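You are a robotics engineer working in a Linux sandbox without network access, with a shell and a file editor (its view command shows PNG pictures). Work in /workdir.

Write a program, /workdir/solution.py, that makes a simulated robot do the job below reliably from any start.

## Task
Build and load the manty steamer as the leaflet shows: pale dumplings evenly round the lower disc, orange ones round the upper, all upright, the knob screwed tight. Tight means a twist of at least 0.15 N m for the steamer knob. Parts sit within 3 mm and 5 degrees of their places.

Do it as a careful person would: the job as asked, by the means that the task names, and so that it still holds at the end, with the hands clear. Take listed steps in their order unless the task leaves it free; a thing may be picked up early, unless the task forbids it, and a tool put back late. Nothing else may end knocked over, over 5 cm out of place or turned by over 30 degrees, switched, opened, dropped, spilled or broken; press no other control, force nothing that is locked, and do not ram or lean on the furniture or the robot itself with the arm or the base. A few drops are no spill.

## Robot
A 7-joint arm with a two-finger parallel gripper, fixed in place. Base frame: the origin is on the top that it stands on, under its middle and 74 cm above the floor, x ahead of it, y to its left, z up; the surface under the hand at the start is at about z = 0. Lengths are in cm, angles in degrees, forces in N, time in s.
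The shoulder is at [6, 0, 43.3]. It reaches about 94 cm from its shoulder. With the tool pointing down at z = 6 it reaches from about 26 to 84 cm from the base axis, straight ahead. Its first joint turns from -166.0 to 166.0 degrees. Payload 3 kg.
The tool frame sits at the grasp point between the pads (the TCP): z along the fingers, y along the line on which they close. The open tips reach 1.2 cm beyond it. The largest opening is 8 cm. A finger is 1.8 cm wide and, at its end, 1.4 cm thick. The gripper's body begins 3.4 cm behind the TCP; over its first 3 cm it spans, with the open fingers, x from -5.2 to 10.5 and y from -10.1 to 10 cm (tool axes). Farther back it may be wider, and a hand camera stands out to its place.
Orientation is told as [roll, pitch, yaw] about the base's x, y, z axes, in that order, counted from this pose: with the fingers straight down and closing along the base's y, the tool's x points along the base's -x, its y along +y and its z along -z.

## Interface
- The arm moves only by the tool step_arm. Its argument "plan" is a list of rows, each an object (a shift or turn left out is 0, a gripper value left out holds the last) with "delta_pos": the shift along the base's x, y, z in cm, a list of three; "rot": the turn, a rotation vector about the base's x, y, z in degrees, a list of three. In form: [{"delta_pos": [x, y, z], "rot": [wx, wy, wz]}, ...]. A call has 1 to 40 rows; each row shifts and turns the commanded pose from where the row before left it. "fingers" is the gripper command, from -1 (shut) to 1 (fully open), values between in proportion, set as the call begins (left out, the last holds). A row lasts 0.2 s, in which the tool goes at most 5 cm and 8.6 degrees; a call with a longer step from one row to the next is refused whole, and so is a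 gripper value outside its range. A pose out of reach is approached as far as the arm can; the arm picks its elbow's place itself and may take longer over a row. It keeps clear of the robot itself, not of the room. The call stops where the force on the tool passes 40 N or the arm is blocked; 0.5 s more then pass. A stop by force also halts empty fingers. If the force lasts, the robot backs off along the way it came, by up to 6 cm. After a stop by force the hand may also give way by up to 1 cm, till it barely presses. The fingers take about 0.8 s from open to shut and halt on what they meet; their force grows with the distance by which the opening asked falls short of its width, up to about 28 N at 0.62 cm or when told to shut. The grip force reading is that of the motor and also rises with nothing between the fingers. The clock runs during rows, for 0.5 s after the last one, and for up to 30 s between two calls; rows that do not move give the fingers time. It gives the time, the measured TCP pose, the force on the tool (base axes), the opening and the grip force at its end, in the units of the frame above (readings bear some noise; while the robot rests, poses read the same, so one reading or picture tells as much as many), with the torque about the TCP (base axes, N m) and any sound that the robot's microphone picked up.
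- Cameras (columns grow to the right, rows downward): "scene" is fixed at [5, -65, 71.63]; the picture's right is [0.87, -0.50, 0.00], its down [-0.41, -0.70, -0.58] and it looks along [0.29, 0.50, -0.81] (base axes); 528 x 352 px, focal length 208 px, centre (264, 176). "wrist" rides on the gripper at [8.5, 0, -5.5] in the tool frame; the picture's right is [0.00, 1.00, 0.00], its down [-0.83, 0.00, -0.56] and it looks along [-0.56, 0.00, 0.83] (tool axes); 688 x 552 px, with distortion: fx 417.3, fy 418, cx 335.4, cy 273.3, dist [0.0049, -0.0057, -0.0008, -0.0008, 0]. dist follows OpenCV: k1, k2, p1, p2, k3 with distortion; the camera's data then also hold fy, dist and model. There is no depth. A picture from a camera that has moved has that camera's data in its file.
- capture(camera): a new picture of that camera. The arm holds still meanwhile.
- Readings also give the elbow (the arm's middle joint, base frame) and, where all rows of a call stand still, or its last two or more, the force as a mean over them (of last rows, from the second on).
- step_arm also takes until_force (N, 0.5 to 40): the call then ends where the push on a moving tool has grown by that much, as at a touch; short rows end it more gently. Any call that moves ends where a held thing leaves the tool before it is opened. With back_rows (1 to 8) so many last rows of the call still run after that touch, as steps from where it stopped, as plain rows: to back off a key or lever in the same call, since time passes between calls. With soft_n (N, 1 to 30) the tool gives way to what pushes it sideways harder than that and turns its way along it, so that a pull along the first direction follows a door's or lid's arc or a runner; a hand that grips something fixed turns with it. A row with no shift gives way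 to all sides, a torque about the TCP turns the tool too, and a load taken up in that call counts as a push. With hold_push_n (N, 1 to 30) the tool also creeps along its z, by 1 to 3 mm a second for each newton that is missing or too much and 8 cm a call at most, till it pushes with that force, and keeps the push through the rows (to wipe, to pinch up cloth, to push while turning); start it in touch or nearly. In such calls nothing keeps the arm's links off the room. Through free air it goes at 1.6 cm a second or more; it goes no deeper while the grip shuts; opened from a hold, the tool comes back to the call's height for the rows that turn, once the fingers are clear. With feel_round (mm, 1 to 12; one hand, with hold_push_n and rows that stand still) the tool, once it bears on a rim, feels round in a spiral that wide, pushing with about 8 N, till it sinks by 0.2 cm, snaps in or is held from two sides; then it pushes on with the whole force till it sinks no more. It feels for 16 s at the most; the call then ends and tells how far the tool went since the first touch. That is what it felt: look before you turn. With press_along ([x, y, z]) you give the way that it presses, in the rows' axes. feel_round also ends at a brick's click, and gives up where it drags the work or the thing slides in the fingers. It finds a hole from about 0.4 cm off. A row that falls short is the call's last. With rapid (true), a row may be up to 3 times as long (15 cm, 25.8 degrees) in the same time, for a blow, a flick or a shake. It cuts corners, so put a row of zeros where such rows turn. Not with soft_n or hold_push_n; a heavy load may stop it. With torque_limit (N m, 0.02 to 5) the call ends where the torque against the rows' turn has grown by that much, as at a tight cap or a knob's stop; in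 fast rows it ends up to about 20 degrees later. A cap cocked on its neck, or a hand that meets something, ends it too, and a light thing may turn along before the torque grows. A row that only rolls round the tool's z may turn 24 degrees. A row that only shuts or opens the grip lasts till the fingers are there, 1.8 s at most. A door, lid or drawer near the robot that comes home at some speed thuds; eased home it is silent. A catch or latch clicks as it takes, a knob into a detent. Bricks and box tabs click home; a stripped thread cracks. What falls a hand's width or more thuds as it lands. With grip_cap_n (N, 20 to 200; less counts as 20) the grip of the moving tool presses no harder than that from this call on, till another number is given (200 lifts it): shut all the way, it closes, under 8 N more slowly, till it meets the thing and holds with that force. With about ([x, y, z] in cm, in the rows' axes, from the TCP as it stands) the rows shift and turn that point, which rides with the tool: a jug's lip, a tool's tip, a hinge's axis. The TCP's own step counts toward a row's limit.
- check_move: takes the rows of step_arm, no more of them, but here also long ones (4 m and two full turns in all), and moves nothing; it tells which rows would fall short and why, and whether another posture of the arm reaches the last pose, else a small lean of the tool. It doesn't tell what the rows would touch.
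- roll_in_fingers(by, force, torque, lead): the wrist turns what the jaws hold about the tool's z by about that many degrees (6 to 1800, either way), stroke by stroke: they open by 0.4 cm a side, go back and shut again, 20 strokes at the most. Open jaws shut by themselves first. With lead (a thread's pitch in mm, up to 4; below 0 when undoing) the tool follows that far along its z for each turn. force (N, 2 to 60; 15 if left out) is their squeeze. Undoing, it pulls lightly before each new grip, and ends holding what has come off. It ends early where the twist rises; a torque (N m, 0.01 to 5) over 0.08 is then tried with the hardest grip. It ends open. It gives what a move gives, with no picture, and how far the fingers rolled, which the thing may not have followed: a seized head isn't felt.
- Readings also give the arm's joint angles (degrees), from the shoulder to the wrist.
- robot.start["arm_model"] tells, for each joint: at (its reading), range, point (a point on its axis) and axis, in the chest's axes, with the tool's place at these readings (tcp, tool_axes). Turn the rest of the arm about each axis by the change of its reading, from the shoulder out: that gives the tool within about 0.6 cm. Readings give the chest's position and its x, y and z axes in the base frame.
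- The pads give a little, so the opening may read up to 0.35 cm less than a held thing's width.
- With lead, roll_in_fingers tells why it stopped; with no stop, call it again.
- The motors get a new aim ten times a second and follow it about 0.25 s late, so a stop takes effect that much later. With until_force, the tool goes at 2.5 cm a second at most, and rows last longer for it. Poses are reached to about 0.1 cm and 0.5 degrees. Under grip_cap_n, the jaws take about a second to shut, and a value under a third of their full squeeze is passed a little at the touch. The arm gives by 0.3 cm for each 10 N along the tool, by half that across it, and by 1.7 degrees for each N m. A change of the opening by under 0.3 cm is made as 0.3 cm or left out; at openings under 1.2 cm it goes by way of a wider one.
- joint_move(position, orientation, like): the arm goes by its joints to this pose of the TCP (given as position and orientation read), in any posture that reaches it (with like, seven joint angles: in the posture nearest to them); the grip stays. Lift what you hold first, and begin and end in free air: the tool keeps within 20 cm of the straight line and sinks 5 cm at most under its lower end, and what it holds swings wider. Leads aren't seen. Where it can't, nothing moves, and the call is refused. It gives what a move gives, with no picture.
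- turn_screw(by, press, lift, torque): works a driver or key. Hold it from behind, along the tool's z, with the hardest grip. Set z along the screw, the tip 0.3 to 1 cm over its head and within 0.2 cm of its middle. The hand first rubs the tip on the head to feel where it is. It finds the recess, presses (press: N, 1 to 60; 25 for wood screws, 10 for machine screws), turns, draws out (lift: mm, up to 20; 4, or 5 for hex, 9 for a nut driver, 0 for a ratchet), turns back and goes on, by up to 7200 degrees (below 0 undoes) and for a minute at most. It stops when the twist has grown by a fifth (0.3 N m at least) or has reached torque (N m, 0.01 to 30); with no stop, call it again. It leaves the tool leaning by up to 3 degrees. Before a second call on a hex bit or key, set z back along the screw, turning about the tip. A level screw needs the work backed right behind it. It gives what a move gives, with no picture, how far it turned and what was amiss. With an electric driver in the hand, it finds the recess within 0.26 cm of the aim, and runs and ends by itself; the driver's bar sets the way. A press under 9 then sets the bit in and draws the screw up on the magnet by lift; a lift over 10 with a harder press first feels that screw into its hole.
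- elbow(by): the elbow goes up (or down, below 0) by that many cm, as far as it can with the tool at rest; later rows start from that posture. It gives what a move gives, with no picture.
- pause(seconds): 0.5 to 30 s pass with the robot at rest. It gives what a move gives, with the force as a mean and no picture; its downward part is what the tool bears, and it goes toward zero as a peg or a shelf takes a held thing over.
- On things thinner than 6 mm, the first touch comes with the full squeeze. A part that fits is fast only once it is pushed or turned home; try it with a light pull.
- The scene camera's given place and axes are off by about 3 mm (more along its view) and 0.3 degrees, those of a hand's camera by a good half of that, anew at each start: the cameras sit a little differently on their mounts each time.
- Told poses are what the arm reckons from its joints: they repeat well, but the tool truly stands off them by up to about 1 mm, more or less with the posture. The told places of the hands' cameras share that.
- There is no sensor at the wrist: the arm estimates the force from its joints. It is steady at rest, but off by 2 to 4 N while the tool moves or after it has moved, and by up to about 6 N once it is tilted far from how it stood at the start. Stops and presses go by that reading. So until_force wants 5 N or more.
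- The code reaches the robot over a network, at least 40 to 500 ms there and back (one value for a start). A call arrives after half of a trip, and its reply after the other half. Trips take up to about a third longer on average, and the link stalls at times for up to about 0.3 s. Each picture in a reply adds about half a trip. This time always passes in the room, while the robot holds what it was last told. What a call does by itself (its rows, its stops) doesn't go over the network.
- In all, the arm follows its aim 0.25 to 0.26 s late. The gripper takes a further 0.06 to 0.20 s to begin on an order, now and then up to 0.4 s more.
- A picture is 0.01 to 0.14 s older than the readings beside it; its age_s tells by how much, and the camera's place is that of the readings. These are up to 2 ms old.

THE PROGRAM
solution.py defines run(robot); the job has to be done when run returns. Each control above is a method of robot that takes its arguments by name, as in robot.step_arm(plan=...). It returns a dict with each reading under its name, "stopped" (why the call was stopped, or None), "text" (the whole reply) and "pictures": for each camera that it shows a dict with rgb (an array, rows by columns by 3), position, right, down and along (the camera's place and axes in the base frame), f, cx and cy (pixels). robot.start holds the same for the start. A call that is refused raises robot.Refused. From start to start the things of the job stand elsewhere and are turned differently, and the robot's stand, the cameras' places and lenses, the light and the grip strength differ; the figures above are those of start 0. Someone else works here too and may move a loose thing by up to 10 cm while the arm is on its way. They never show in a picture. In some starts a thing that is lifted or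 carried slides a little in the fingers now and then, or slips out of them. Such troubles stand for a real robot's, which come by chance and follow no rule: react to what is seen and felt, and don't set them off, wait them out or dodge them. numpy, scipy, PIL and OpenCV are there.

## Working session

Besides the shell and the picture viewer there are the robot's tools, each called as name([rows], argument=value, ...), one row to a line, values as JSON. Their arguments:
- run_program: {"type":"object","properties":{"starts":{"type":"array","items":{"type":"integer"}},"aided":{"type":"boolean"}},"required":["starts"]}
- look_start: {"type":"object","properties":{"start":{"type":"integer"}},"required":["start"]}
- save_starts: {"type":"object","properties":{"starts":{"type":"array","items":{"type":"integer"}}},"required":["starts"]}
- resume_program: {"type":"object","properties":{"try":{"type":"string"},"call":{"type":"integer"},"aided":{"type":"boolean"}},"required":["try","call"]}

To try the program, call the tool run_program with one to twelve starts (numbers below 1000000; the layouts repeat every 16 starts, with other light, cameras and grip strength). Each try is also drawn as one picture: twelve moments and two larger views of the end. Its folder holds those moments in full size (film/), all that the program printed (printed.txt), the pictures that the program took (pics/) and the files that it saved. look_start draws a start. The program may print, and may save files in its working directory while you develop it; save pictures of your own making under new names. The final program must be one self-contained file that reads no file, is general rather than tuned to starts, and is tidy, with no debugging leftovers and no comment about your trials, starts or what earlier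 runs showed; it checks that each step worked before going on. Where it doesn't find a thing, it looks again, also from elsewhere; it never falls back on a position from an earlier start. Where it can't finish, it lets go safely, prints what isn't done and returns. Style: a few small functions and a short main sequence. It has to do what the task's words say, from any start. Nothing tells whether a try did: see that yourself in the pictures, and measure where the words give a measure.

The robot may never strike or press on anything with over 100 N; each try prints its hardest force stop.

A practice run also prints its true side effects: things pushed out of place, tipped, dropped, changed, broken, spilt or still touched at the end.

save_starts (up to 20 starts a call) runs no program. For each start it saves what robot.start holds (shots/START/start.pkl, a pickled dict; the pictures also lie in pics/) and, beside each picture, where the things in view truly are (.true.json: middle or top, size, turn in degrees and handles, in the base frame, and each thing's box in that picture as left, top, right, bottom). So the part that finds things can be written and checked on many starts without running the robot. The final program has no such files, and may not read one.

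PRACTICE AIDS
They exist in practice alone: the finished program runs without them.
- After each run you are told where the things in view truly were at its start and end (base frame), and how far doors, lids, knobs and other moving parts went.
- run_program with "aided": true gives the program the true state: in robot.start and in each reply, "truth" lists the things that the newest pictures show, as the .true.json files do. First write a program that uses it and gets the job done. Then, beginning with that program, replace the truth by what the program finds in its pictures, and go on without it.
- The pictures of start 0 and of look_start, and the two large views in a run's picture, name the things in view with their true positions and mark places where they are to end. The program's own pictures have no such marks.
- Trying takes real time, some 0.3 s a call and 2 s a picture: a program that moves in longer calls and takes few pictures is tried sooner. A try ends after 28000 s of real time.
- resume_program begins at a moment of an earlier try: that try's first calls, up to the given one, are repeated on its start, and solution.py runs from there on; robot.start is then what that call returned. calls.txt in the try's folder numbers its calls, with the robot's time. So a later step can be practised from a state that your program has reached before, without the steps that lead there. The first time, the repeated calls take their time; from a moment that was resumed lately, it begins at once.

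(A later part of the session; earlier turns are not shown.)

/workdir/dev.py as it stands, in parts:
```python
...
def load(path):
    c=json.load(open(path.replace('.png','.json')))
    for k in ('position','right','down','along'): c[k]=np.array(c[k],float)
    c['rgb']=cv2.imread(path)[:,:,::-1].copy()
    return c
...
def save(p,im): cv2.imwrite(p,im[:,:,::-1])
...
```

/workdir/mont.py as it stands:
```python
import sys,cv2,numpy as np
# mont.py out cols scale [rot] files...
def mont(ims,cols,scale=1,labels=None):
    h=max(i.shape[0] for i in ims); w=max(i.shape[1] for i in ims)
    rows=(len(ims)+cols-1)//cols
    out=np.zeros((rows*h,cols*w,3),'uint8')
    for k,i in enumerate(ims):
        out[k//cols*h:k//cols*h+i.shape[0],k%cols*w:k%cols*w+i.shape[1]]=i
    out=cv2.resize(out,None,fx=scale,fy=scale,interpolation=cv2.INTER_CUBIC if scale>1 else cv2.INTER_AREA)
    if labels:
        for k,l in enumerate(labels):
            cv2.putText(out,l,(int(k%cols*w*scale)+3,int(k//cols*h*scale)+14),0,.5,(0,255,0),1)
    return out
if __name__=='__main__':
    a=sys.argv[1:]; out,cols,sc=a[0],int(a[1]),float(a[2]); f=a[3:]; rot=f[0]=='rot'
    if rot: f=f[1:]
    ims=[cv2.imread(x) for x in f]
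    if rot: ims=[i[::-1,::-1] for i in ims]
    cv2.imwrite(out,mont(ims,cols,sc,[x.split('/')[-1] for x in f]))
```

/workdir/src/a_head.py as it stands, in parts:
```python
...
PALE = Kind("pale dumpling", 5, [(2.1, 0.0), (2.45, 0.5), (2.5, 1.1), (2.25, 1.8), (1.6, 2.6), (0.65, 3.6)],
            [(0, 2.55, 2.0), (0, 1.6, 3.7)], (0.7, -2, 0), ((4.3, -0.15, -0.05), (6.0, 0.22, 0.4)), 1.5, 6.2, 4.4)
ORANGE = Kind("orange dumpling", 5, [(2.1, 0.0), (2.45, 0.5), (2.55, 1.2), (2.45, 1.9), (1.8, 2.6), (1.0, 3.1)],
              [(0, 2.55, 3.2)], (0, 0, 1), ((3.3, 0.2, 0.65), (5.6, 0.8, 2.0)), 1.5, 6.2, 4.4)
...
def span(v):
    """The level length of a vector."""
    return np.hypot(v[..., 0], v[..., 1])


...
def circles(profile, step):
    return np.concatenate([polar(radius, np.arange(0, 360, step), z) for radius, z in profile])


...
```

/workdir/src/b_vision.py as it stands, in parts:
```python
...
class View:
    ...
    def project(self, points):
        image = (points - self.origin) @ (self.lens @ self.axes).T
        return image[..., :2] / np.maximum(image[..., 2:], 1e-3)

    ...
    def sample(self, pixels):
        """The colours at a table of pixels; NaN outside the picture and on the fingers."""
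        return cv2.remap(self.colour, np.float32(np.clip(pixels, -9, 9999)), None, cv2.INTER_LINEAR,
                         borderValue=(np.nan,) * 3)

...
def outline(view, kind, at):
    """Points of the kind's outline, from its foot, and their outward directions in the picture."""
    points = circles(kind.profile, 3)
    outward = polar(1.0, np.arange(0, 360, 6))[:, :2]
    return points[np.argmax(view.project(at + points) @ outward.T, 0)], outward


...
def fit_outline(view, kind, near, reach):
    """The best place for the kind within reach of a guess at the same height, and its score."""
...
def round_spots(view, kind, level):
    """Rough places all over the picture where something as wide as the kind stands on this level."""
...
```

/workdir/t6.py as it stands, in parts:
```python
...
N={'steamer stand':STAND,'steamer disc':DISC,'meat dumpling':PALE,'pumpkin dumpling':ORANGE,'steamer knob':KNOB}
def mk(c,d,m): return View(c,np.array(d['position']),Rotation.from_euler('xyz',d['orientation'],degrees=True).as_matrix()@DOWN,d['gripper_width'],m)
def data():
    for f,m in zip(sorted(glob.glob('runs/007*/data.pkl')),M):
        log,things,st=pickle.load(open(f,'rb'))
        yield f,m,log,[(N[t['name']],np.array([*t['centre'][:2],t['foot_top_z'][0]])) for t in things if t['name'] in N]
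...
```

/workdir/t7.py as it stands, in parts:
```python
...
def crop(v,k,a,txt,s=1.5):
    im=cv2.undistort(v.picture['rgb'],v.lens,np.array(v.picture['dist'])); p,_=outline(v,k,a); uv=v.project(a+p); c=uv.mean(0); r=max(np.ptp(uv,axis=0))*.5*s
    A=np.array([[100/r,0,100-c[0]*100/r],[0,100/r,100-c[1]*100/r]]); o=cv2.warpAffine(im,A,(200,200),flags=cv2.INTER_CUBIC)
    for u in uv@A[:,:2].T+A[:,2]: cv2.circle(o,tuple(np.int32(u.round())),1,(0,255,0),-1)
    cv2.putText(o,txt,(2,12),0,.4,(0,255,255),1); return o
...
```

View /workdir/v/a.png

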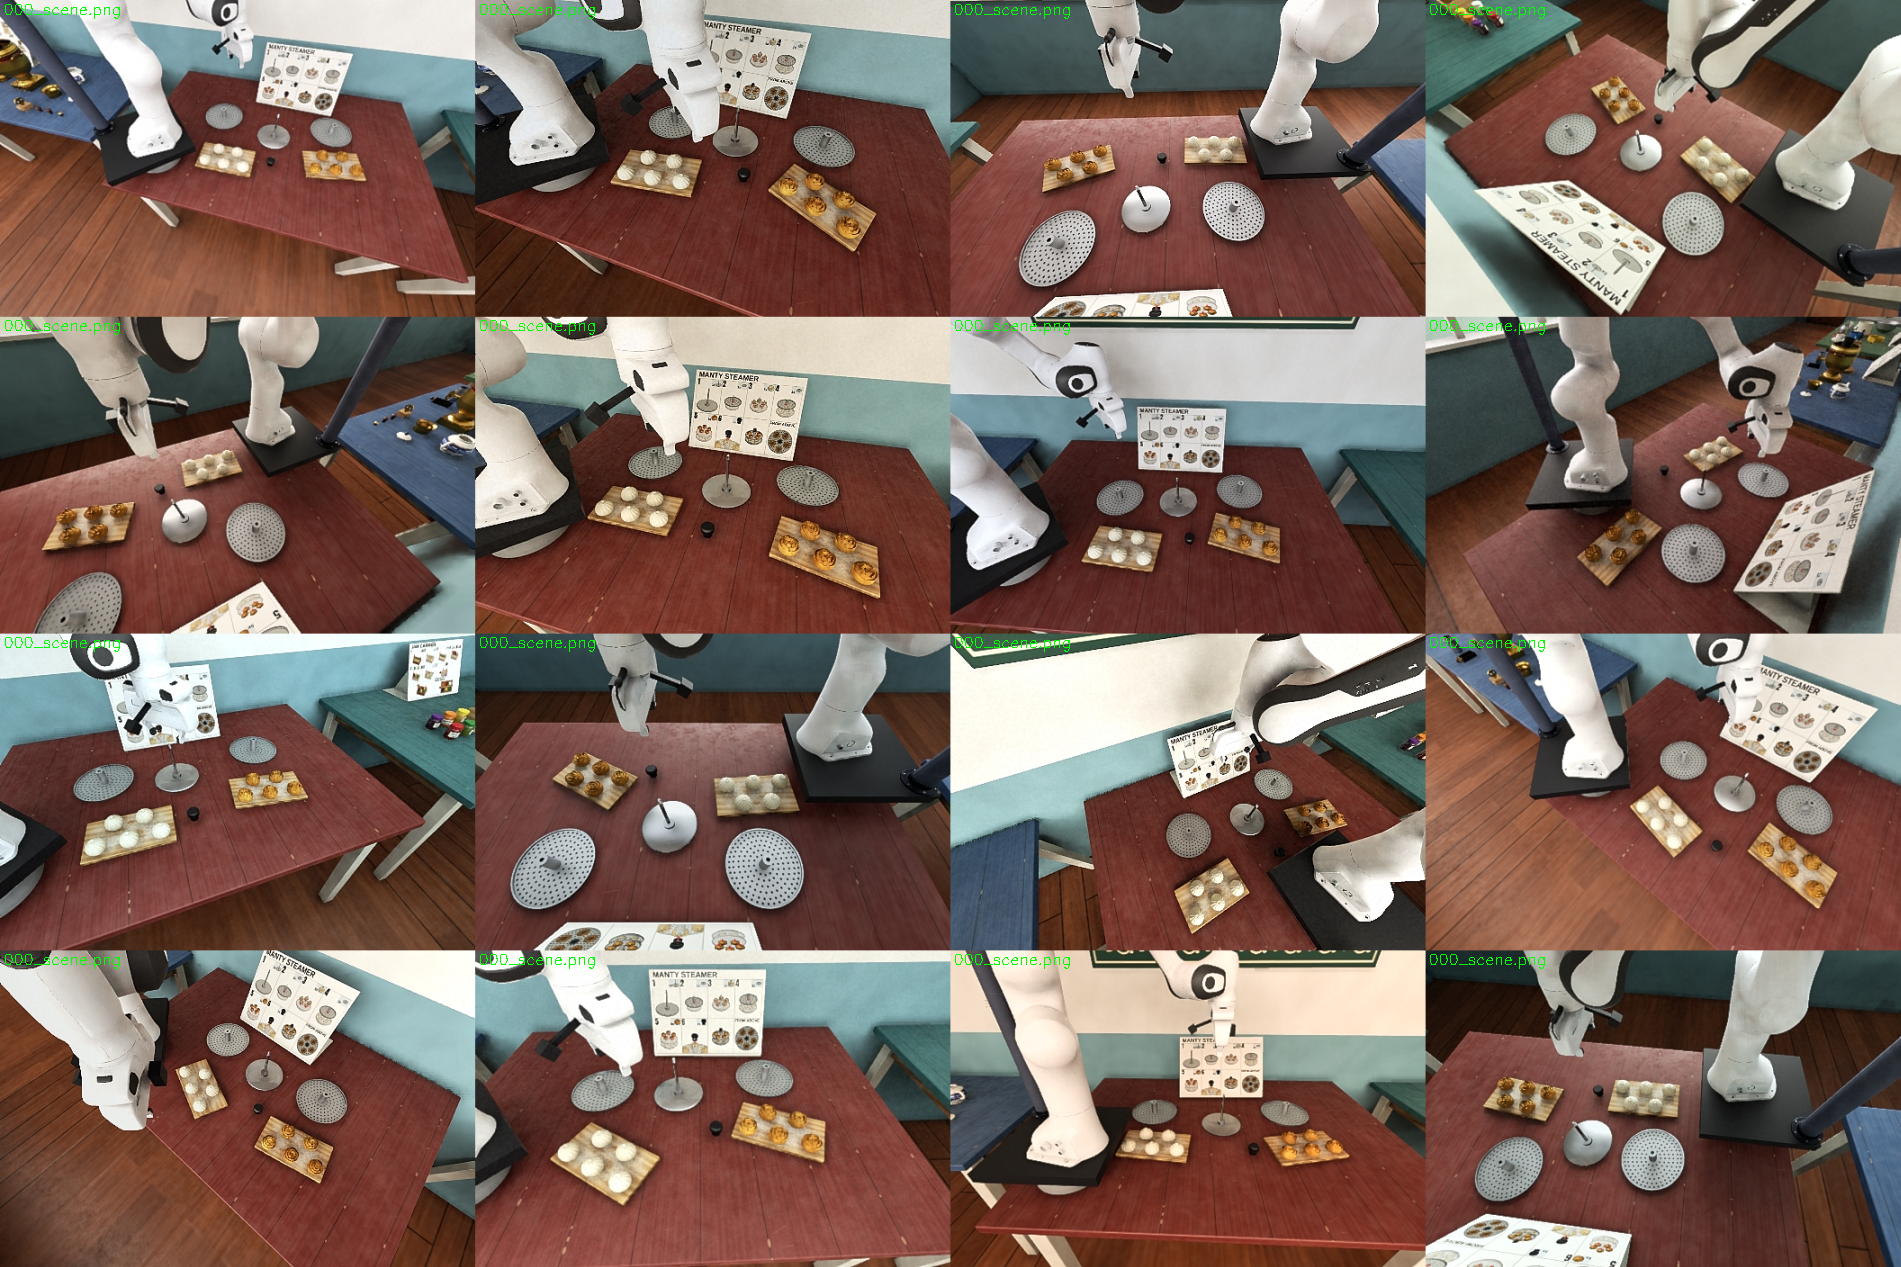

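```bash
cd /workdir && cat > t9.py <<'E'
from t6 import *
for s in range(16):
    d=pickle.load(open(f'shots/{s}/start.pkl','rb')); c=d['pictures']['wrist']; r=np.log(c['rgb'][490:530,np.r_[20:70,620:660]].reshape(-1,3)+8.); m=np.median(r,0)
    print(s,d['chest position'],d['position'],d['orientation'],c['rgb'].shape,c['f'],np.array([m[1],m[0]-m[1],m[1]-m[2]]))
for f,m,log,T in data():
    V=[mk(c,d,m) for tag,c,_,d in log if tag=='survey']
    W=[]
    for v in V:
        r=np.log(v.picture['rgb'][490:530,np.r_[20:70,620:660]].reshape(-1,3)+8.); mm=np.median(r,0); W.append([mm[1],mm[0]-mm[1],mm[1]-mm[2]])
    W=np.array(W); print(f,W.mean(0),W.std(0))
    for k in N.values():
        C=np.concatenate([v.sample(v.project(p+circles(k.profile,15)*[.6,.6,1])[None])[0] for v in V for kk,p in T if kk is k]); C=C[np.isfinite(C[:,0])]-W.mean(0)*[0,1,1]
        print('   ',k.name,np.percentile(C,10,0),np.median(C,0),np.percentile(C,90,0))
E
python t9.py
```

```text
0 [-0.01, -0.01, 43.3] [47.47, 9.89, 27.38] [0.0, 0.0, 0.0] (552, 688, 3) 417.3 [5.27 0.04 0.04]
1 [-0.0, 0.0, 43.3] [33.1, -30.73, 27.54] [0.0, 0.0, 0.0] (552, 688, 3) 417.3 [5.54 0.   0.03]
2 [0.01, 0.02, 43.29] [52.55, 6.44, 33.1] [0.0, 0.0, 0.0] (552, 688, 3) 417.3 [ 5.36 -0.01 -0.01]
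3 [0.01, -0.01, 43.3] [45.33, 12.53, 26.47] [0.0, 0.0, 0.0] (552, 688, 3) 417.3 [ 5.3  -0.06  0.04]
4 [-0.01, 0.02, 43.3] [46.82, 12.73, 29.6] [0.0, 0.0, 0.0] (552, 688, 3) 417.3 [5.27 0.05 0.09]
5 [-0.01, -0.0, 43.31] [33.77, -25.24, 31.99] [0.0, 0.1, 0.0] (552, 688, 3) 417.3 [ 5.46 -0.04  0.01]
6 [0.02, 0.0, 43.3] [45.74, 6.04, 29.04] [0.0, 0.1, 0.0] (552, 688, 3) 417.3 [5.11 0.01 0.04]
7 [-0.0, -0.0, 43.29] [55.72, -5.62, 25.75] [0.0, 0.0, 0.0] (552, 688, 3) 417.3 [5.24 0.04 0.03]
8 [0.0, 0.0, 43.3] [45.19, -24.21, 24.11] [0.0, 0.1, 0.1] (552, 688, 3) 417.3 [ 5.29 -0.01  0.02]
9 [-0.01, 0.01, 43.28] [55.13, 9.76, 25.83] [0.0, 0.0, 0.0] (552, 688, 3) 417.3 [ 5.24 -0.03  0.01]
10 [0.0, 0.02, 43.29] [49.27, 19.12, 34.69] [0.0, 0.0, -0.1] (552, 688, 3) 417.3 [5.22 0.02 0.07]
11 [0.01, -0.01, 43.3] [48.5, -0.64, 27.29] [0.0, 0.0, 0.0] (552, 688, 3) 417.3 [5.1  0.02 0.02]
12 [-0.0, 0.0, 43.3] [22.87, -42.71, 34.16] [-0.1, 0.0, 0.1] (552, 688, 3) 417.3 [5.56 0.   0.  ]
13 [-0.01, -0.01, 43.3] [37.52, -22.7, 26.59] [0.0, 0.1, 0.0] (552, 688, 3) 417.3 [ 5.15 -0.01  0.03]
14 [-0.01, -0.01, 43.3] [47.72, 27.83, 31.72] [0.0, 0.0, -0.1] (552, 688, 3) 417.3 [ 5.12 -0.01  0.08]
15 [-0.0, -0.01, 43.3] [47.95, 7.26, 29.74] [0.0, 0.0, -0.1] (552, 688, 3) 417.3 [ 5.18 -0.01  0.06]
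runs/007_start0/data.pkl [5.45 0.03 0.03] [0.05 0.   0.  ]
    stand [ 5.05 -0.01 -0.  ] [5.24 0.03 0.02] [5.55 0.07 0.05]
    disc [5.19 0.01 0.  ] [5.35 0.02 0.02] [5.46 0.03 0.03]
    pale dumpling [ 5.34 -0.03 -0.01] [ 5.54 -0.01  0.08] [5.57 0.07 0.17]
    orange dumpling [4.43 0.31 0.72] [4.81 0.42 0.87] [5.12 0.52 1.1 ]
    knob [ 3.62  0.02 -0.  ] [4.01 0.03 0.01] [4.34 0.07 0.03]
runs/007_start1/data.pkl [5.34 0.01 0.05] [0.08 0.01 0.01]
    stand [4.61 0.02 0.02] [4.91 0.04 0.06] [5.22 0.1  0.09]
    disc [4.92 0.02 0.03] [5.04 0.04 0.05] [5.23 0.06 0.06]
    pale dumpling [ 5.14 -0.    0.03] [5.44 0.04 0.1 ] [5.56 0.1  0.23]
    orange dumpling [4.12 0.28 0.68] [4.61 0.45 0.89] [5.12 0.57 1.16]
    knob [3.38 0.03 0.02] [3.59 0.05 0.04] [3.75 0.09 0.07]
runs/007_start10/data.pkl [5.46 0.02 0.04] [0.08 0.01 0.01]
    stand [4.47 0.03 0.06] [4.73 0.06 0.08] [5.13 0.11 0.1 ]
    disc [4.82 0.03 0.06] [4.98 0.05 0.07] [5.13 0.07 0.08]
    pale dumpling [4.96 0.03 0.07] [5.28 0.07 0.15] [5.49 0.12 0.26]
    orange dumpling [3.72 0.37 0.69] [4.25 0.5  0.9 ] [4.81 0.64 1.15]
    knob [ 2.55  0.01 -0.03] [2.7  0.06 0.06] [3.24 0.12 0.12]
runs/007_start2/data.pkl [ 5.35 -0.01 -0.01] [0.08 0.01 0.  ]
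    stand [ 4.89  0.01 -0.01] [5.16 0.03 0.02] [5.34 0.08 0.05]
    disc [ 5.02  0.02 -0.  ] [5.2  0.02 0.02] [5.3  0.04 0.03]
    pale dumpling [5.26 0.01 0.05] [5.5  0.03 0.08] [5.57 0.07 0.16]
    orange dumpling [4.3  0.27 0.7 ] [4.75 0.4  0.85] [5.12 0.51 1.08]
    knob [ 3.35  0.02 -0.02] [ 3.86  0.03 -0.  ] [4.15 0.17 0.02]
runs/007_start3/data.pkl [ 5.11 -0.05  0.03] [0.09 0.01 0.01]
    stand [ 4.83  0.   -0.04] [5.09 0.02 0.  ] [5.29 0.06 0.03]
    disc [ 4.89  0.01 -0.01] [5.1  0.02 0.  ] [5.23 0.04 0.02]
    pale dumpling [ 5.15  0.01 -0.01] [5.42 0.04 0.05] [5.53 0.07 0.16]
    orange dumpling [4.35 0.24 0.65] [4.81 0.37 0.83] [5.19 0.5  1.08]
    knob [ 3.53 -0.   -0.02] [ 3.89  0.02 -0.  ] [3.96 0.09 0.02]
runs/007_start7/data.pkl [5.26 0.03 0.03] [0.12 0.   0.01]
    stand [ 4.7   0.   -0.01] [4.95 0.05 0.04] [5.2  0.09 0.06]
    disc [4.88 0.02 0.01] [5.   0.04 0.03] [5.09 0.06 0.05]
    pale dumpling [5.05 0.03 0.07] [5.34 0.05 0.12] [5.49 0.09 0.2 ]
    orange dumpling [3.77 0.42 0.77] [4.21 0.49 0.94] [4.53 0.59 1.14]
    knob [ 3.34  0.02 -0.01] [3.52 0.04 0.01] [3.83 0.07 0.04]
```

```bash
cd /workdir && cat >> src/b_vision.py <<'E'


def in_sight(view, kind, at):
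    """Whether nearly all of a thing's outline would show in the picture."""
    points, _ = outline(view, kind, at)
    return np.isfinite(view.sample(view.project(at + points)[None])[0, :, 0]).mean() > 0.85


def sightings(views, kind, level):
    """Places on this level where the views agree on a thing of the kind, each after its score."""
    found = []
    for view in views:
        for spot in round_spots(view, kind, level):
            if span(spot) > REACH or any(span(spot - at) < 2.5 for _, at in found):
                continue
            at, score = fit_outline(view, kind, spot, 1.5)
            if score > 0.6 and in_sight(view, kind, at):
                nearest = sorted((v for v in views if in_sight(v, kind, at)), key=lambda v: span(v.origin - at))
                places, scores = zip(*[fit_outline(v, kind, at, 1.2) for v in nearest[:3]])
                if sum(scores) > 0.6 * len(scores):
                    found.append((sum(scores) / (len(scores) + 0.1), places[np.argmax(scores)]))
    return found
E
sed -i 's/^RING = 6.2 .*/&\nREACH = 105.0  # no part lies farther from the robot/' src/a_head.py
cat > t10.py <<'E'
from t6 import *
for f,m,log,T in data():
  for n in (4,8):
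    t0=time.time()
    V=[mk(c,d,np.zeros(6)) for tag,c,_,d in log if tag=='survey'][:n]
    print(f,n)
    for k in N.values():
        lev=1.2 if k in (PALE,ORANGE) else 0
        F=sightings(V,k,lev)
        tr=[p for kk,p in T if kk is k]
        best=[max([(s,span(a-p)) for s,a in F if span(a-p)<2],default=(0,0)) for p in tr]
        bad=sorted([(round(s,2),a[:2].round().tolist()) for s,a in F if min(span(a-p) for p in tr)>2.5])[-3:]
        print('  ',k.name,len(F),np.array(best).T.round(2).tolist(),'false',bad)
    print(round(time.time()-t0,1))
E
python t10.py
```

```text
runs/007_start0/data.pkl 4
   stand 1 [[0.95], [0.24]] false []
   disc 1 [[0.96, 0.0], [0.14, 0.0]] false []
   pale dumpling 7 [[0.87, 0.93, 0.94, 0.95, 0.9], [0.06, 0.05, 0.21, 0.11, 0.2]] false [(np.float64(0.67), [59.0, -36.0])]
   orange dumpling 0 [[0, 0, 0, 0, 0], [0, 0, 0, 0, 0]] false []
   knob 1 [[0.9], [0.12]] false []
1.8
runs/007_start0/data.pkl 8
   stand 1 [[0.95], [0.24]] false []
   disc 2 [[0.96, 0.9], [0.14, 0.21]] false []
   pale dumpling 8 [[0.87, 0.93, 0.94, 0.95, 0.9], [0.06, 0.05, 0.21, 0.11, 0.2]] false [(np.float64(0.66), [89.0, -20.0]), (np.float64(0.73), [59.0, -36.0])]
   orange dumpling 6 [[0.92, 0.95, 0.9, 0.94, 0.94], [0.14, 0.18, 0.25, 0.17, 0.19]] false []
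   knob 1 [[0.95], [0.12]] false []
3.4
runs/007_start1/data.pkl 4
   stand 1 [[0.92], [0.31]] false []
   disc 1 [[0.96, 0.0], [0.25, 0.0]] false []
   pale dumpling 8 [[0.81, 0.84, 0.91, 0.93, 0.89], [0.19, 0.06, 0.07, 0.27, 0.29]] false [(np.float64(0.63), [36.0, -21.0])]
   orange dumpling 0 [[0, 0, 0, 0, 0], [0, 0, 0, 0, 0]] false []
   knob 1 [[0.89], [0.08]] false []
2.1
runs/007_start1/data.pkl 8
   stand 1 [[0.91], [0.31]] false []
   disc 2 [[0.96, 0.9], [0.25, 0.15]] false []
   pale dumpling 8 [[0.81, 0.84, 0.91, 0.93, 0.89], [0.19, 0.06, 0.07, 0.27, 0.29]] false [(np.float64(0.63), [36.0, -21.0])]
   orange dumpling 7 [[0.89, 0.93, 0.91, 0.91, 0.9], [0.15, 0.11, 0.13, 0.2, 0.25]] false []
   knob 1 [[0.95], [0.21]] false []
3.8
runs/007_start10/data.pkl 4
   stand 1 [[0.95], [0.23]] false []
   disc 1 [[0.0, 0.96], [0.0, 0.28]] false []
   pale dumpling 9 [[0.85, 0.81, 0.86, 0.87, 0.92], [0.04, 0.18, 0.34, 0.2, 0.23]] false [(np.float64(0.62), [21.0, -21.0]), (np.float64(0.63), [61.0, -6.0]), (np.float64(0.64), [21.0, -22.0])]
   orange dumpling 5 [[0.71, 0.81, 0.85, 0.82, 0.81], [0.1, 0.23, 0.16, 0.52, 0.17]] false []
   knob 1 [[0.96], [0.14]] false []
2.8
runs/007_start10/data.pkl 8
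   stand 1 [[0.95], [0.23]] false []
   disc 2 [[0.91, 0.96], [0.21, 0.28]] false []
   pale dumpling 9 [[0.86, 0.81, 0.86, 0.89, 0.92], [0.04, 0.18, 0.34, 0.2, 0.23]] false [(np.float64(0.62), [21.0, -21.0]), (np.float64(0.64), [21.0, -22.0]), (np.float64(0.68), [23.0, 52.0])]
   orange dumpling 5 [[0.71, 0.81, 0.85, 0.82, 0.81], [0.1, 0.23, 0.16, 0.52, 0.17]] false []
   knob 1 [[0.96], [0.14]] false []
4.6
runs/007_start2/data.pkl 4
   stand 1 [[0.88], [0.21]] false []
   disc 1 [[0.95, 0.0], [0.13, 0.0]] false []
   pale dumpling 9 [[0.9, 0.92, 0.92, 0.94, 0.9], [0.06, 0.23, 0.09, 0.11, 0.08]] false [(np.float64(0.67), [68.0, 10.0]), (np.float64(0.67), [68.0, 10.0]), (np.float64(0.75), [17.0, 9.0])]
   orange dumpling 0 [[0, 0, 0, 0, 0], [0, 0, 0, 0, 0]] false []
   knob 1 [[0.96], [0.4]] false []
1.7
runs/007_start2/data.pkl 8
   stand 1 [[0.95], [0.11]] false []
   disc 2 [[0.95, 0.9], [0.13, 0.25]] false []
   pale dumpling 11 [[0.9, 0.92, 0.92, 0.94, 0.9], [0.06, 0.23, 0.09, 0.11, 0.08]] false [(np.float64(0.72), [69.0, 9.0]), (np.float64(0.72), [69.0, 9.0]), (np.float64(0.75), [17.0, 9.0])]
   orange dumpling 5 [[0.92, 0.94, 0.94, 0.94, 0.94], [0.23, 0.29, 0.29, 0.21, 0.36]] false []
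   knob 1 [[0.96], [0.05]] false []
3.4
runs/007_start3/data.pkl 4
   stand 1 [[0.89], [0.33]] false []
   disc 1 [[0.95, 0.0], [0.15, 0.0]] false []
   pale dumpling 6 [[0.87, 0.91, 0.91, 0.96, 0.92], [0.13, 0.06, 0.03, 0.2, 0.26]] false [(np.float64(0.66), [18.0, 18.0])]
   orange dumpling 1 [[0.88, 0.0, 0.0, 0.0, 0.0], [0.26, 0.0, 0.0, 0.0, 0.0]] false []
   knob 1 [[0.9], [0.16]] false []
2.0
runs/007_start3/data.pkl 8
   stand 1 [[0.94], [0.18]] false []
   disc 2 [[0.95, 0.9], [0.15, 0.34]] false []
   pale dumpling 9 [[0.87, 0.91, 0.91, 0.96, 0.92], [0.13, 0.06, 0.03, 0.2, 0.26]] false [(np.float64(0.6), [64.0, 51.0]), (np.float64(0.66), [18.0, 18.0]), (np.float64(0.75), [71.0, 17.0])]
   orange dumpling 5 [[0.63, 0.94, 0.88, 0.93, 0.93], [0.26, 0.22, 0.37, 0.16, 0.29]] false []
   knob 1 [[0.96], [0.13]] false []
3.9
runs/007_start7/data.pkl 4
   stand 1 [[0.95], [0.31]] false []
   disc 1 [[0.0, 0.95], [0.0, 0.26]] false []
   pale dumpling 8 [[0.92, 0.9, 0.91, 0.92, 0.95], [0.4, 0.24, 0.22, 0.12, 0.41]] false []
   orange dumpling 5 [[0.89, 0.94, 0.93, 0.94, 0.94], [0.38, 0.36, 0.29, 0.29, 0.33]] false []
   knob 1 [[0.96], [0.22]] false []
2.3
runs/007_start7/data.pkl 8
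   stand 1 [[0.95], [0.31]] false []
   disc 2 [[0.95, 0.95], [0.25, 0.26]] false []
   pale dumpling 9 [[0.92, 0.93, 0.93, 0.96, 0.95], [0.3, 0.21, 0.27, 0.35, 0.19]] false [(np.float64(0.6), [43.0, 13.0]), (np.float64(0.66), [71.0, 58.0])]
   orange dumpling 5 [[0.89, 0.94, 0.93, 0.94, 0.94], [0.38, 0.36, 0.29, 0.29, 0.33]] false []
   knob 1 [[0.96], [0.22]] false []
3.9
```

```bash
cd /workdir && cat > t10.py <<'E'
from t7 import *
ims=[]
for f,m,log,T in data():
    V=[mk(c,d,np.zeros(6)) for tag,c,_,d in log if tag=='survey']
    k=PALE; F=sightings(V,k,1.2); tr=[p for kk,p in T if kk is k]
    for s,a in F:
        v=min((v for v in V if in_sight(v,k,a)),key=lambda v:span(v.origin-a))
        C=v.sample(v.project(a+circles(k.profile,15)*[.6,.6,1])[None])[0]
        ok=min(span(a-p) for p in tr)<2.5
        print(f[5:16],'T' if ok else '   FALSE',round(s,2),np.nanmedian(C,0),np.array([fit_outline(v,k,a,1.2)[1] for v in sorted((v for v in V if in_sight(v,k,a)),key=lambda v:span(v.origin-a))]))
        if not ok: ims.append(crop(v,k,a,f'{s:.2f}',3))
save('v/a.png',mont(ims,8))
E
python t10.py
```

```text
007_start0/ T 0.94 [5.57 0.   0.03] [0.98 0.97 0.96]
007_start0/ T 0.93 [5.57 0.   0.06] [0.98 0.97 0.93]
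007_start0/ T 0.9 [5.56 0.01 0.11] [0.95 0.98 0.87]
007_start0/ T 0.86 [5.57 0.   0.1 ] [0.95 0.93 0.8 ]
007_start0/ T 0.95 [5.54 0.03 0.12] [0.98 0.99 0.97]
007_start0/    FALSE 0.73 [5.35 0.18 0.27] [0.74 0.78 0.7 ]
007_start0/ T 0.87 [5.57 0.   0.1 ] [0.95 0.93 0.8 ]
007_start0/    FALSE 0.66 [5.53 0.01 0.05] [0.72]
007_start1/ T 0.9 [5.49 0.03 0.12] [0.97 0.92 0.91]
007_start1/    FALSE 0.63 [5.17 0.17 0.34] [0.64 0.67 0.64]
007_start1/ T 0.84 [5.48 0.03 0.13] [0.96 0.87 0.77]
007_start1/ T 0.89 [5.32 0.06 0.2 ] [0.93 0.98 0.85]
007_start1/ T 0.81 [5.48 0.04 0.14] [0.93 0.86 0.7 ]
007_start1/ T 0.93 [5.28 0.07 0.2 ] [0.97 0.99 0.93]
007_start1/ T 0.91 [5.49 0.03 0.12] [0.97 0.92 0.91]
007_start1/ T 0.89 [5.32 0.06 0.2 ] [0.93 0.98 0.85]
007_start10    FALSE 0.64 [5.22 0.14 0.2 ] [0.75 0.68 0.59]
007_start10    FALSE 0.62 [5.19 0.14 0.2 ] [0.74 0.65 0.62]
007_start10 T 0.86 [5.33 0.07 0.16] [0.94 0.86]
007_start10 T 0.92 [5.37 0.07 0.15] [0.98 0.95]
007_start10 T 0.81 [5.37 0.07 0.16] [0.9  0.81]
007_start10 T 0.89 [5.21 0.09 0.2 ] [0.94 0.96 0.87]
007_start10 T 0.86 [5.23 0.09 0.2 ] [0.87 0.93]
007_start10    FALSE 0.68 [5.13 0.19 0.34] [0.82 0.61]
007_start10    FALSE 0.57 [4.8  0.09 0.18] [0.62]
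007_start2/ T 0.92 [5.52 0.01 0.06] [0.96 0.92 0.96 0.88]
007_start2/ T 0.92 [5.54 0.01 0.05] [0.96 0.93 0.96 0.93]
007_start2/ T 0.9 [5.42 0.03 0.09] [0.96 0.91 0.94 0.68]
007_start2/    FALSE 0.58 [5.34 0.1  0.18] [0.59 0.65 0.55 0.64]
007_start2/ T 0.9 [5.47 0.02 0.07] [0.95 0.97 0.87 0.98]
007_start2/    FALSE 0.75 [5.03 0.19 0.32] [0.79 0.81 0.72]
007_start2/ T 0.94 [5.42 0.03 0.08] [0.98 0.95 0.99]
007_start2/    FALSE 0.72 [5.17 0.17 0.28] [0.71 0.79 0.73]
007_start2/    FALSE 0.72 [5.17 0.17 0.28] [0.71 0.79 0.73]
007_start2/    FALSE 0.66 [5.36 0.01 0.02] [0.45 0.76]
007_start2/    FALSE 0.72 [5.17 0.17 0.28] [0.71 0.79 0.73]
007_start3/ T 0.91 [ 5.39 -0.02  0.07] [0.94 0.93 0.95 0.94]
007_start3/ T 0.87 [ 5.29 -0.01  0.12] [0.94 0.8  0.96]
007_start3/ T 0.91 [ 5.35 -0.02  0.09] [0.96 0.94 0.92]
007_start3/ T 0.92 [ 5.33 -0.01  0.11] [0.96 0.92 0.96]
007_start3/ T 0.96 [ 5.32 -0.01  0.11] [0.99 0.98 0.99]
007_start3/    FALSE 0.66 [5.02 0.13 0.3 ] [0.79 0.77 0.55]
007_start3/    FALSE 0.58 [5.04 0.14 0.29] [0.69 0.53]
007_start3/    FALSE 0.75 [5.14 0.12 0.31] [0.83 0.78]
007_start3/    FALSE 0.6 [ 5.39 -0.03  0.03] [0.51 0.75]
007_start7/ T 0.95 [5.31 0.08 0.15] [0.99 0.99 0.97 0.99]
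007_start7/ T 0.61 [5.26 0.1  0.16] [0.64 0.56 0.68]
007_start7/ T 0.96 [5.25 0.09 0.17] [0.99 0.98 1.   0.88 0.94]
007_start7/ T 0.93 [5.28 0.09 0.17] [0.97 0.95 0.98 0.95 0.89]
007_start7/    FALSE 0.6 [5.04 0.21 0.27] [0.65 0.66 0.  ]
007_start7/ T 0.93 [5.37 0.08 0.13] [0.97 0.96 0.95 0.91]
007_start7/ T 0.92 [5.33 0.08 0.15] [0.94 0.94 0.96 0.97]
007_start7/ T 0.93 [5.28 0.09 0.17] [0.97 0.95 0.98 0.95 0.89]
007_start7/    FALSE 0.66 [4.83 0.11 0.14] [0.72]
```

View /workdir/v/a.png

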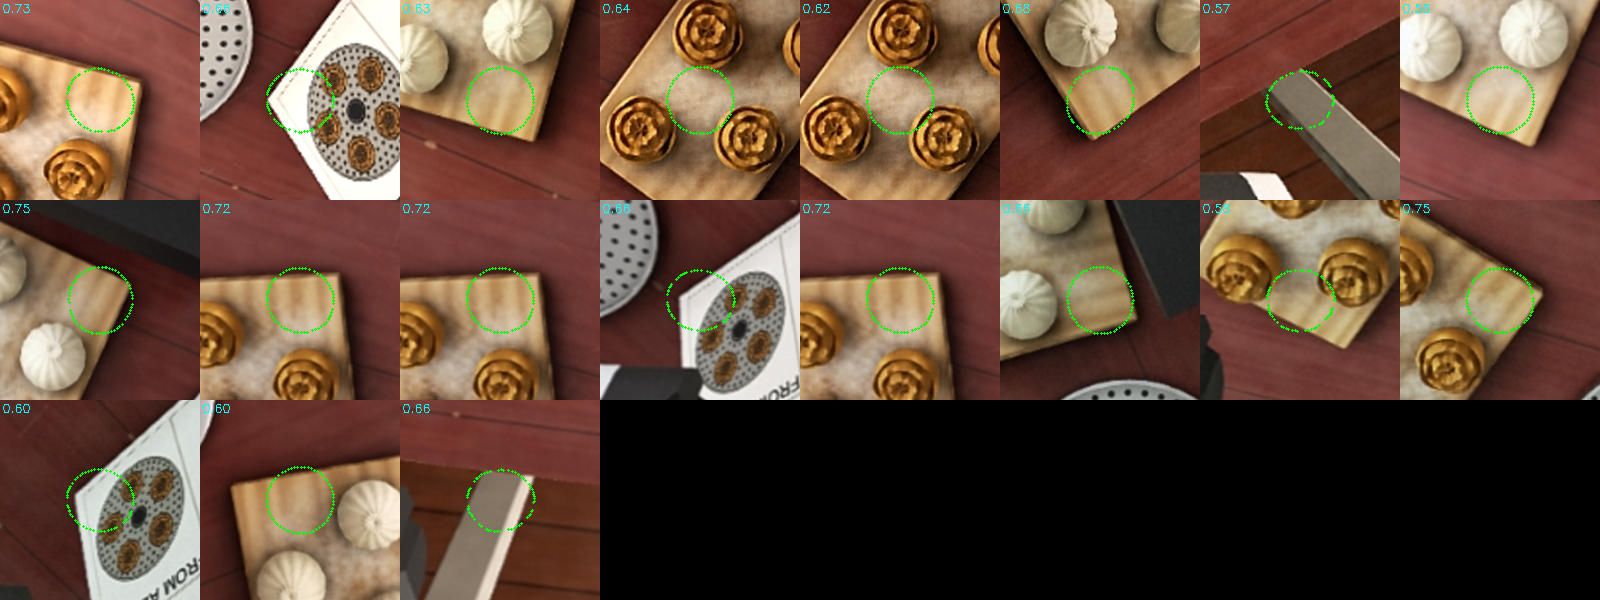

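```bash
cd /workdir && python - <<'E'
s=open('src/b_vision.py').read()
i=s.index('def sightings(')
s=s[:i]+'''def sightings(views, kind, level):
    """Places on this level where the views agree on a thing of the kind, each after its score."""
    found = []
    for view in views:
        for spot in round_spots(view, kind, level):
            if span(spot) > REACH or any(span(spot - at) < 1.5 for _, at in found):
                continue
            at, score = fit_outline(view, kind, spot, 1.5)
            if score > 0.6 and in_sight(view, kind, at):
                nearest = sorted((v for v in views if in_sight(v, kind, at)), key=lambda v: span(v.origin - at))
                fits = sorted((fit_outline(v, kind, at, 1.2) for v in nearest[:3]), key=lambda fit: -fit[1])[:2]
                found.append((sum(score for _, score in fits) / (len(fits) + 0.05), fits[0][0]))
    return found
'''
open('src/b_vision.py','w').write(s)
E
cat > t11.py <<'E'
# fit the profiles of the dumplings and the stand to close views
from t7 import *
obs={PALE:[],ORANGE:[],STAND:[],KNOB:[]}
for f,m,log,T in data():
    V=[mk(c,d,m) for tag,c,_,d in log]
    for k,p in T:
        if k not in obs: continue
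        for v in V:
            if np.linalg.norm(p-v.origin)<(60 if k is STAND else 38) and in_sight(v,k,p):
                a,s=fit_outline(v,k,p,.5)
                if s>.8: obs[k].append((v,p,a))
for k,O in obs.items():
    rows=[]
    for v,p,a in O:
        pts,out=outline(v,k,p); px=v.project(p+pts); offs=np.arange(-9,9.1,.5)
        ac=v.sample(px[:,None]+offs[:,None]*out[:,None])@k.contrast
        fall=np.nan_to_num(ac[:,:-4]-ac[:,4:]); ok=(fall.max(1)>.15)&np.isfinite(ac).all(1)
        d=np.linalg.norm(p+pts-v.origin,axis=1)/417
        # world normal of the tangent plane
        edge=px+offs[2:-2][fall.argmax(1),None]*out
        L=np.c_[out,-(edge*out).sum(1)]@(v.lens@v.axes); L/=np.linalg.norm(L,axis=1,keepdims=True)
        sup=L@(v.origin-p); el=np.degrees(np.arcsin(L[:,2]))
        rows.append(np.c_[el,sup,sup-(L*pts).sum(1)][ok])
    R=np.concatenate(rows); print(k.name,len(O))
    for e in range(-70,71,10):
        r=R[abs(R[:,0]-e)<5]
        if len(r)>15: print('   ',e,len(r),'excess',np.percentile(r[:,2],[25,50,75]))
E
python t11.py
```

```text
pale dumpling 13
    -40 30 excess [-0.14 -0.1  -0.04]
    -30 40 excess [0.   0.07 0.12]
    -20 29 excess [-0.    0.04  0.08]
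    -10 88 excess [0.05 0.09 0.13]
    0 151 excess [0.06 0.09 0.11]
    10 120 excess [0.06 0.09 0.12]
    20 147 excess [0.09 0.12 0.17]
    30 54 excess [0.13 0.18 0.22]
    40 32 excess [0.18 0.2  0.24]
orange dumpling 11
    -50 47 excess [-0.21 -0.13 -0.1 ]
    -40 49 excess [-0.14 -0.08 -0.03]
    -30 39 excess [-0.05 -0.    0.03]
    -20 31 excess [-0.07 -0.03  0.  ]
    -10 68 excess [-0.03  0.    0.02]
    0 72 excess [-0.13 -0.04  0.02]
    10 67 excess [-0.12  0.02  0.14]
    20 74 excess [-0.07  0.12  0.17]
    30 58 excess [-0.03  0.07  0.15]
    40 43 excess [0.08 0.22 0.27]
    50 37 excess [0.09 0.24 0.31]
    60 38 excess [0.21 0.23 0.29]
stand 28
    -50 32 excess [-0.48 -0.44 -0.41]
    -40 21 excess [-0.39 -0.36 -0.31]
    -20 60 excess [-0.13 -0.06  0.  ]
    -10 138 excess [-0.    0.05  0.06]
    0 227 excess [0.   0.06 0.13]
    10 490 excess [0.08 0.14 0.19]
    20 379 excess [0.13 0.22 0.28]
    30 182 excess [0.18 0.24 0.32]
    40 22 excess [0.25 0.28 0.35]
    50 18 excess [0.29 0.33 0.35]
    60 38 excess [0.39 0.42 0.46]
knob 9
    -30 35 excess [0.04 0.07 0.12]
    -20 91 excess [-0.09  0.    0.04]
    -10 51 excess [-0.19 -0.14 -0.1 ]
    0 58 excess [-0.15 -0.07 -0.04]
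    10 60 excess [-0.06 -0.04 -0.  ]
    20 69 excess [-0.07 -0.04 -0.  ]
    30 120 excess [-0.07 -0.04 -0.  ]
```

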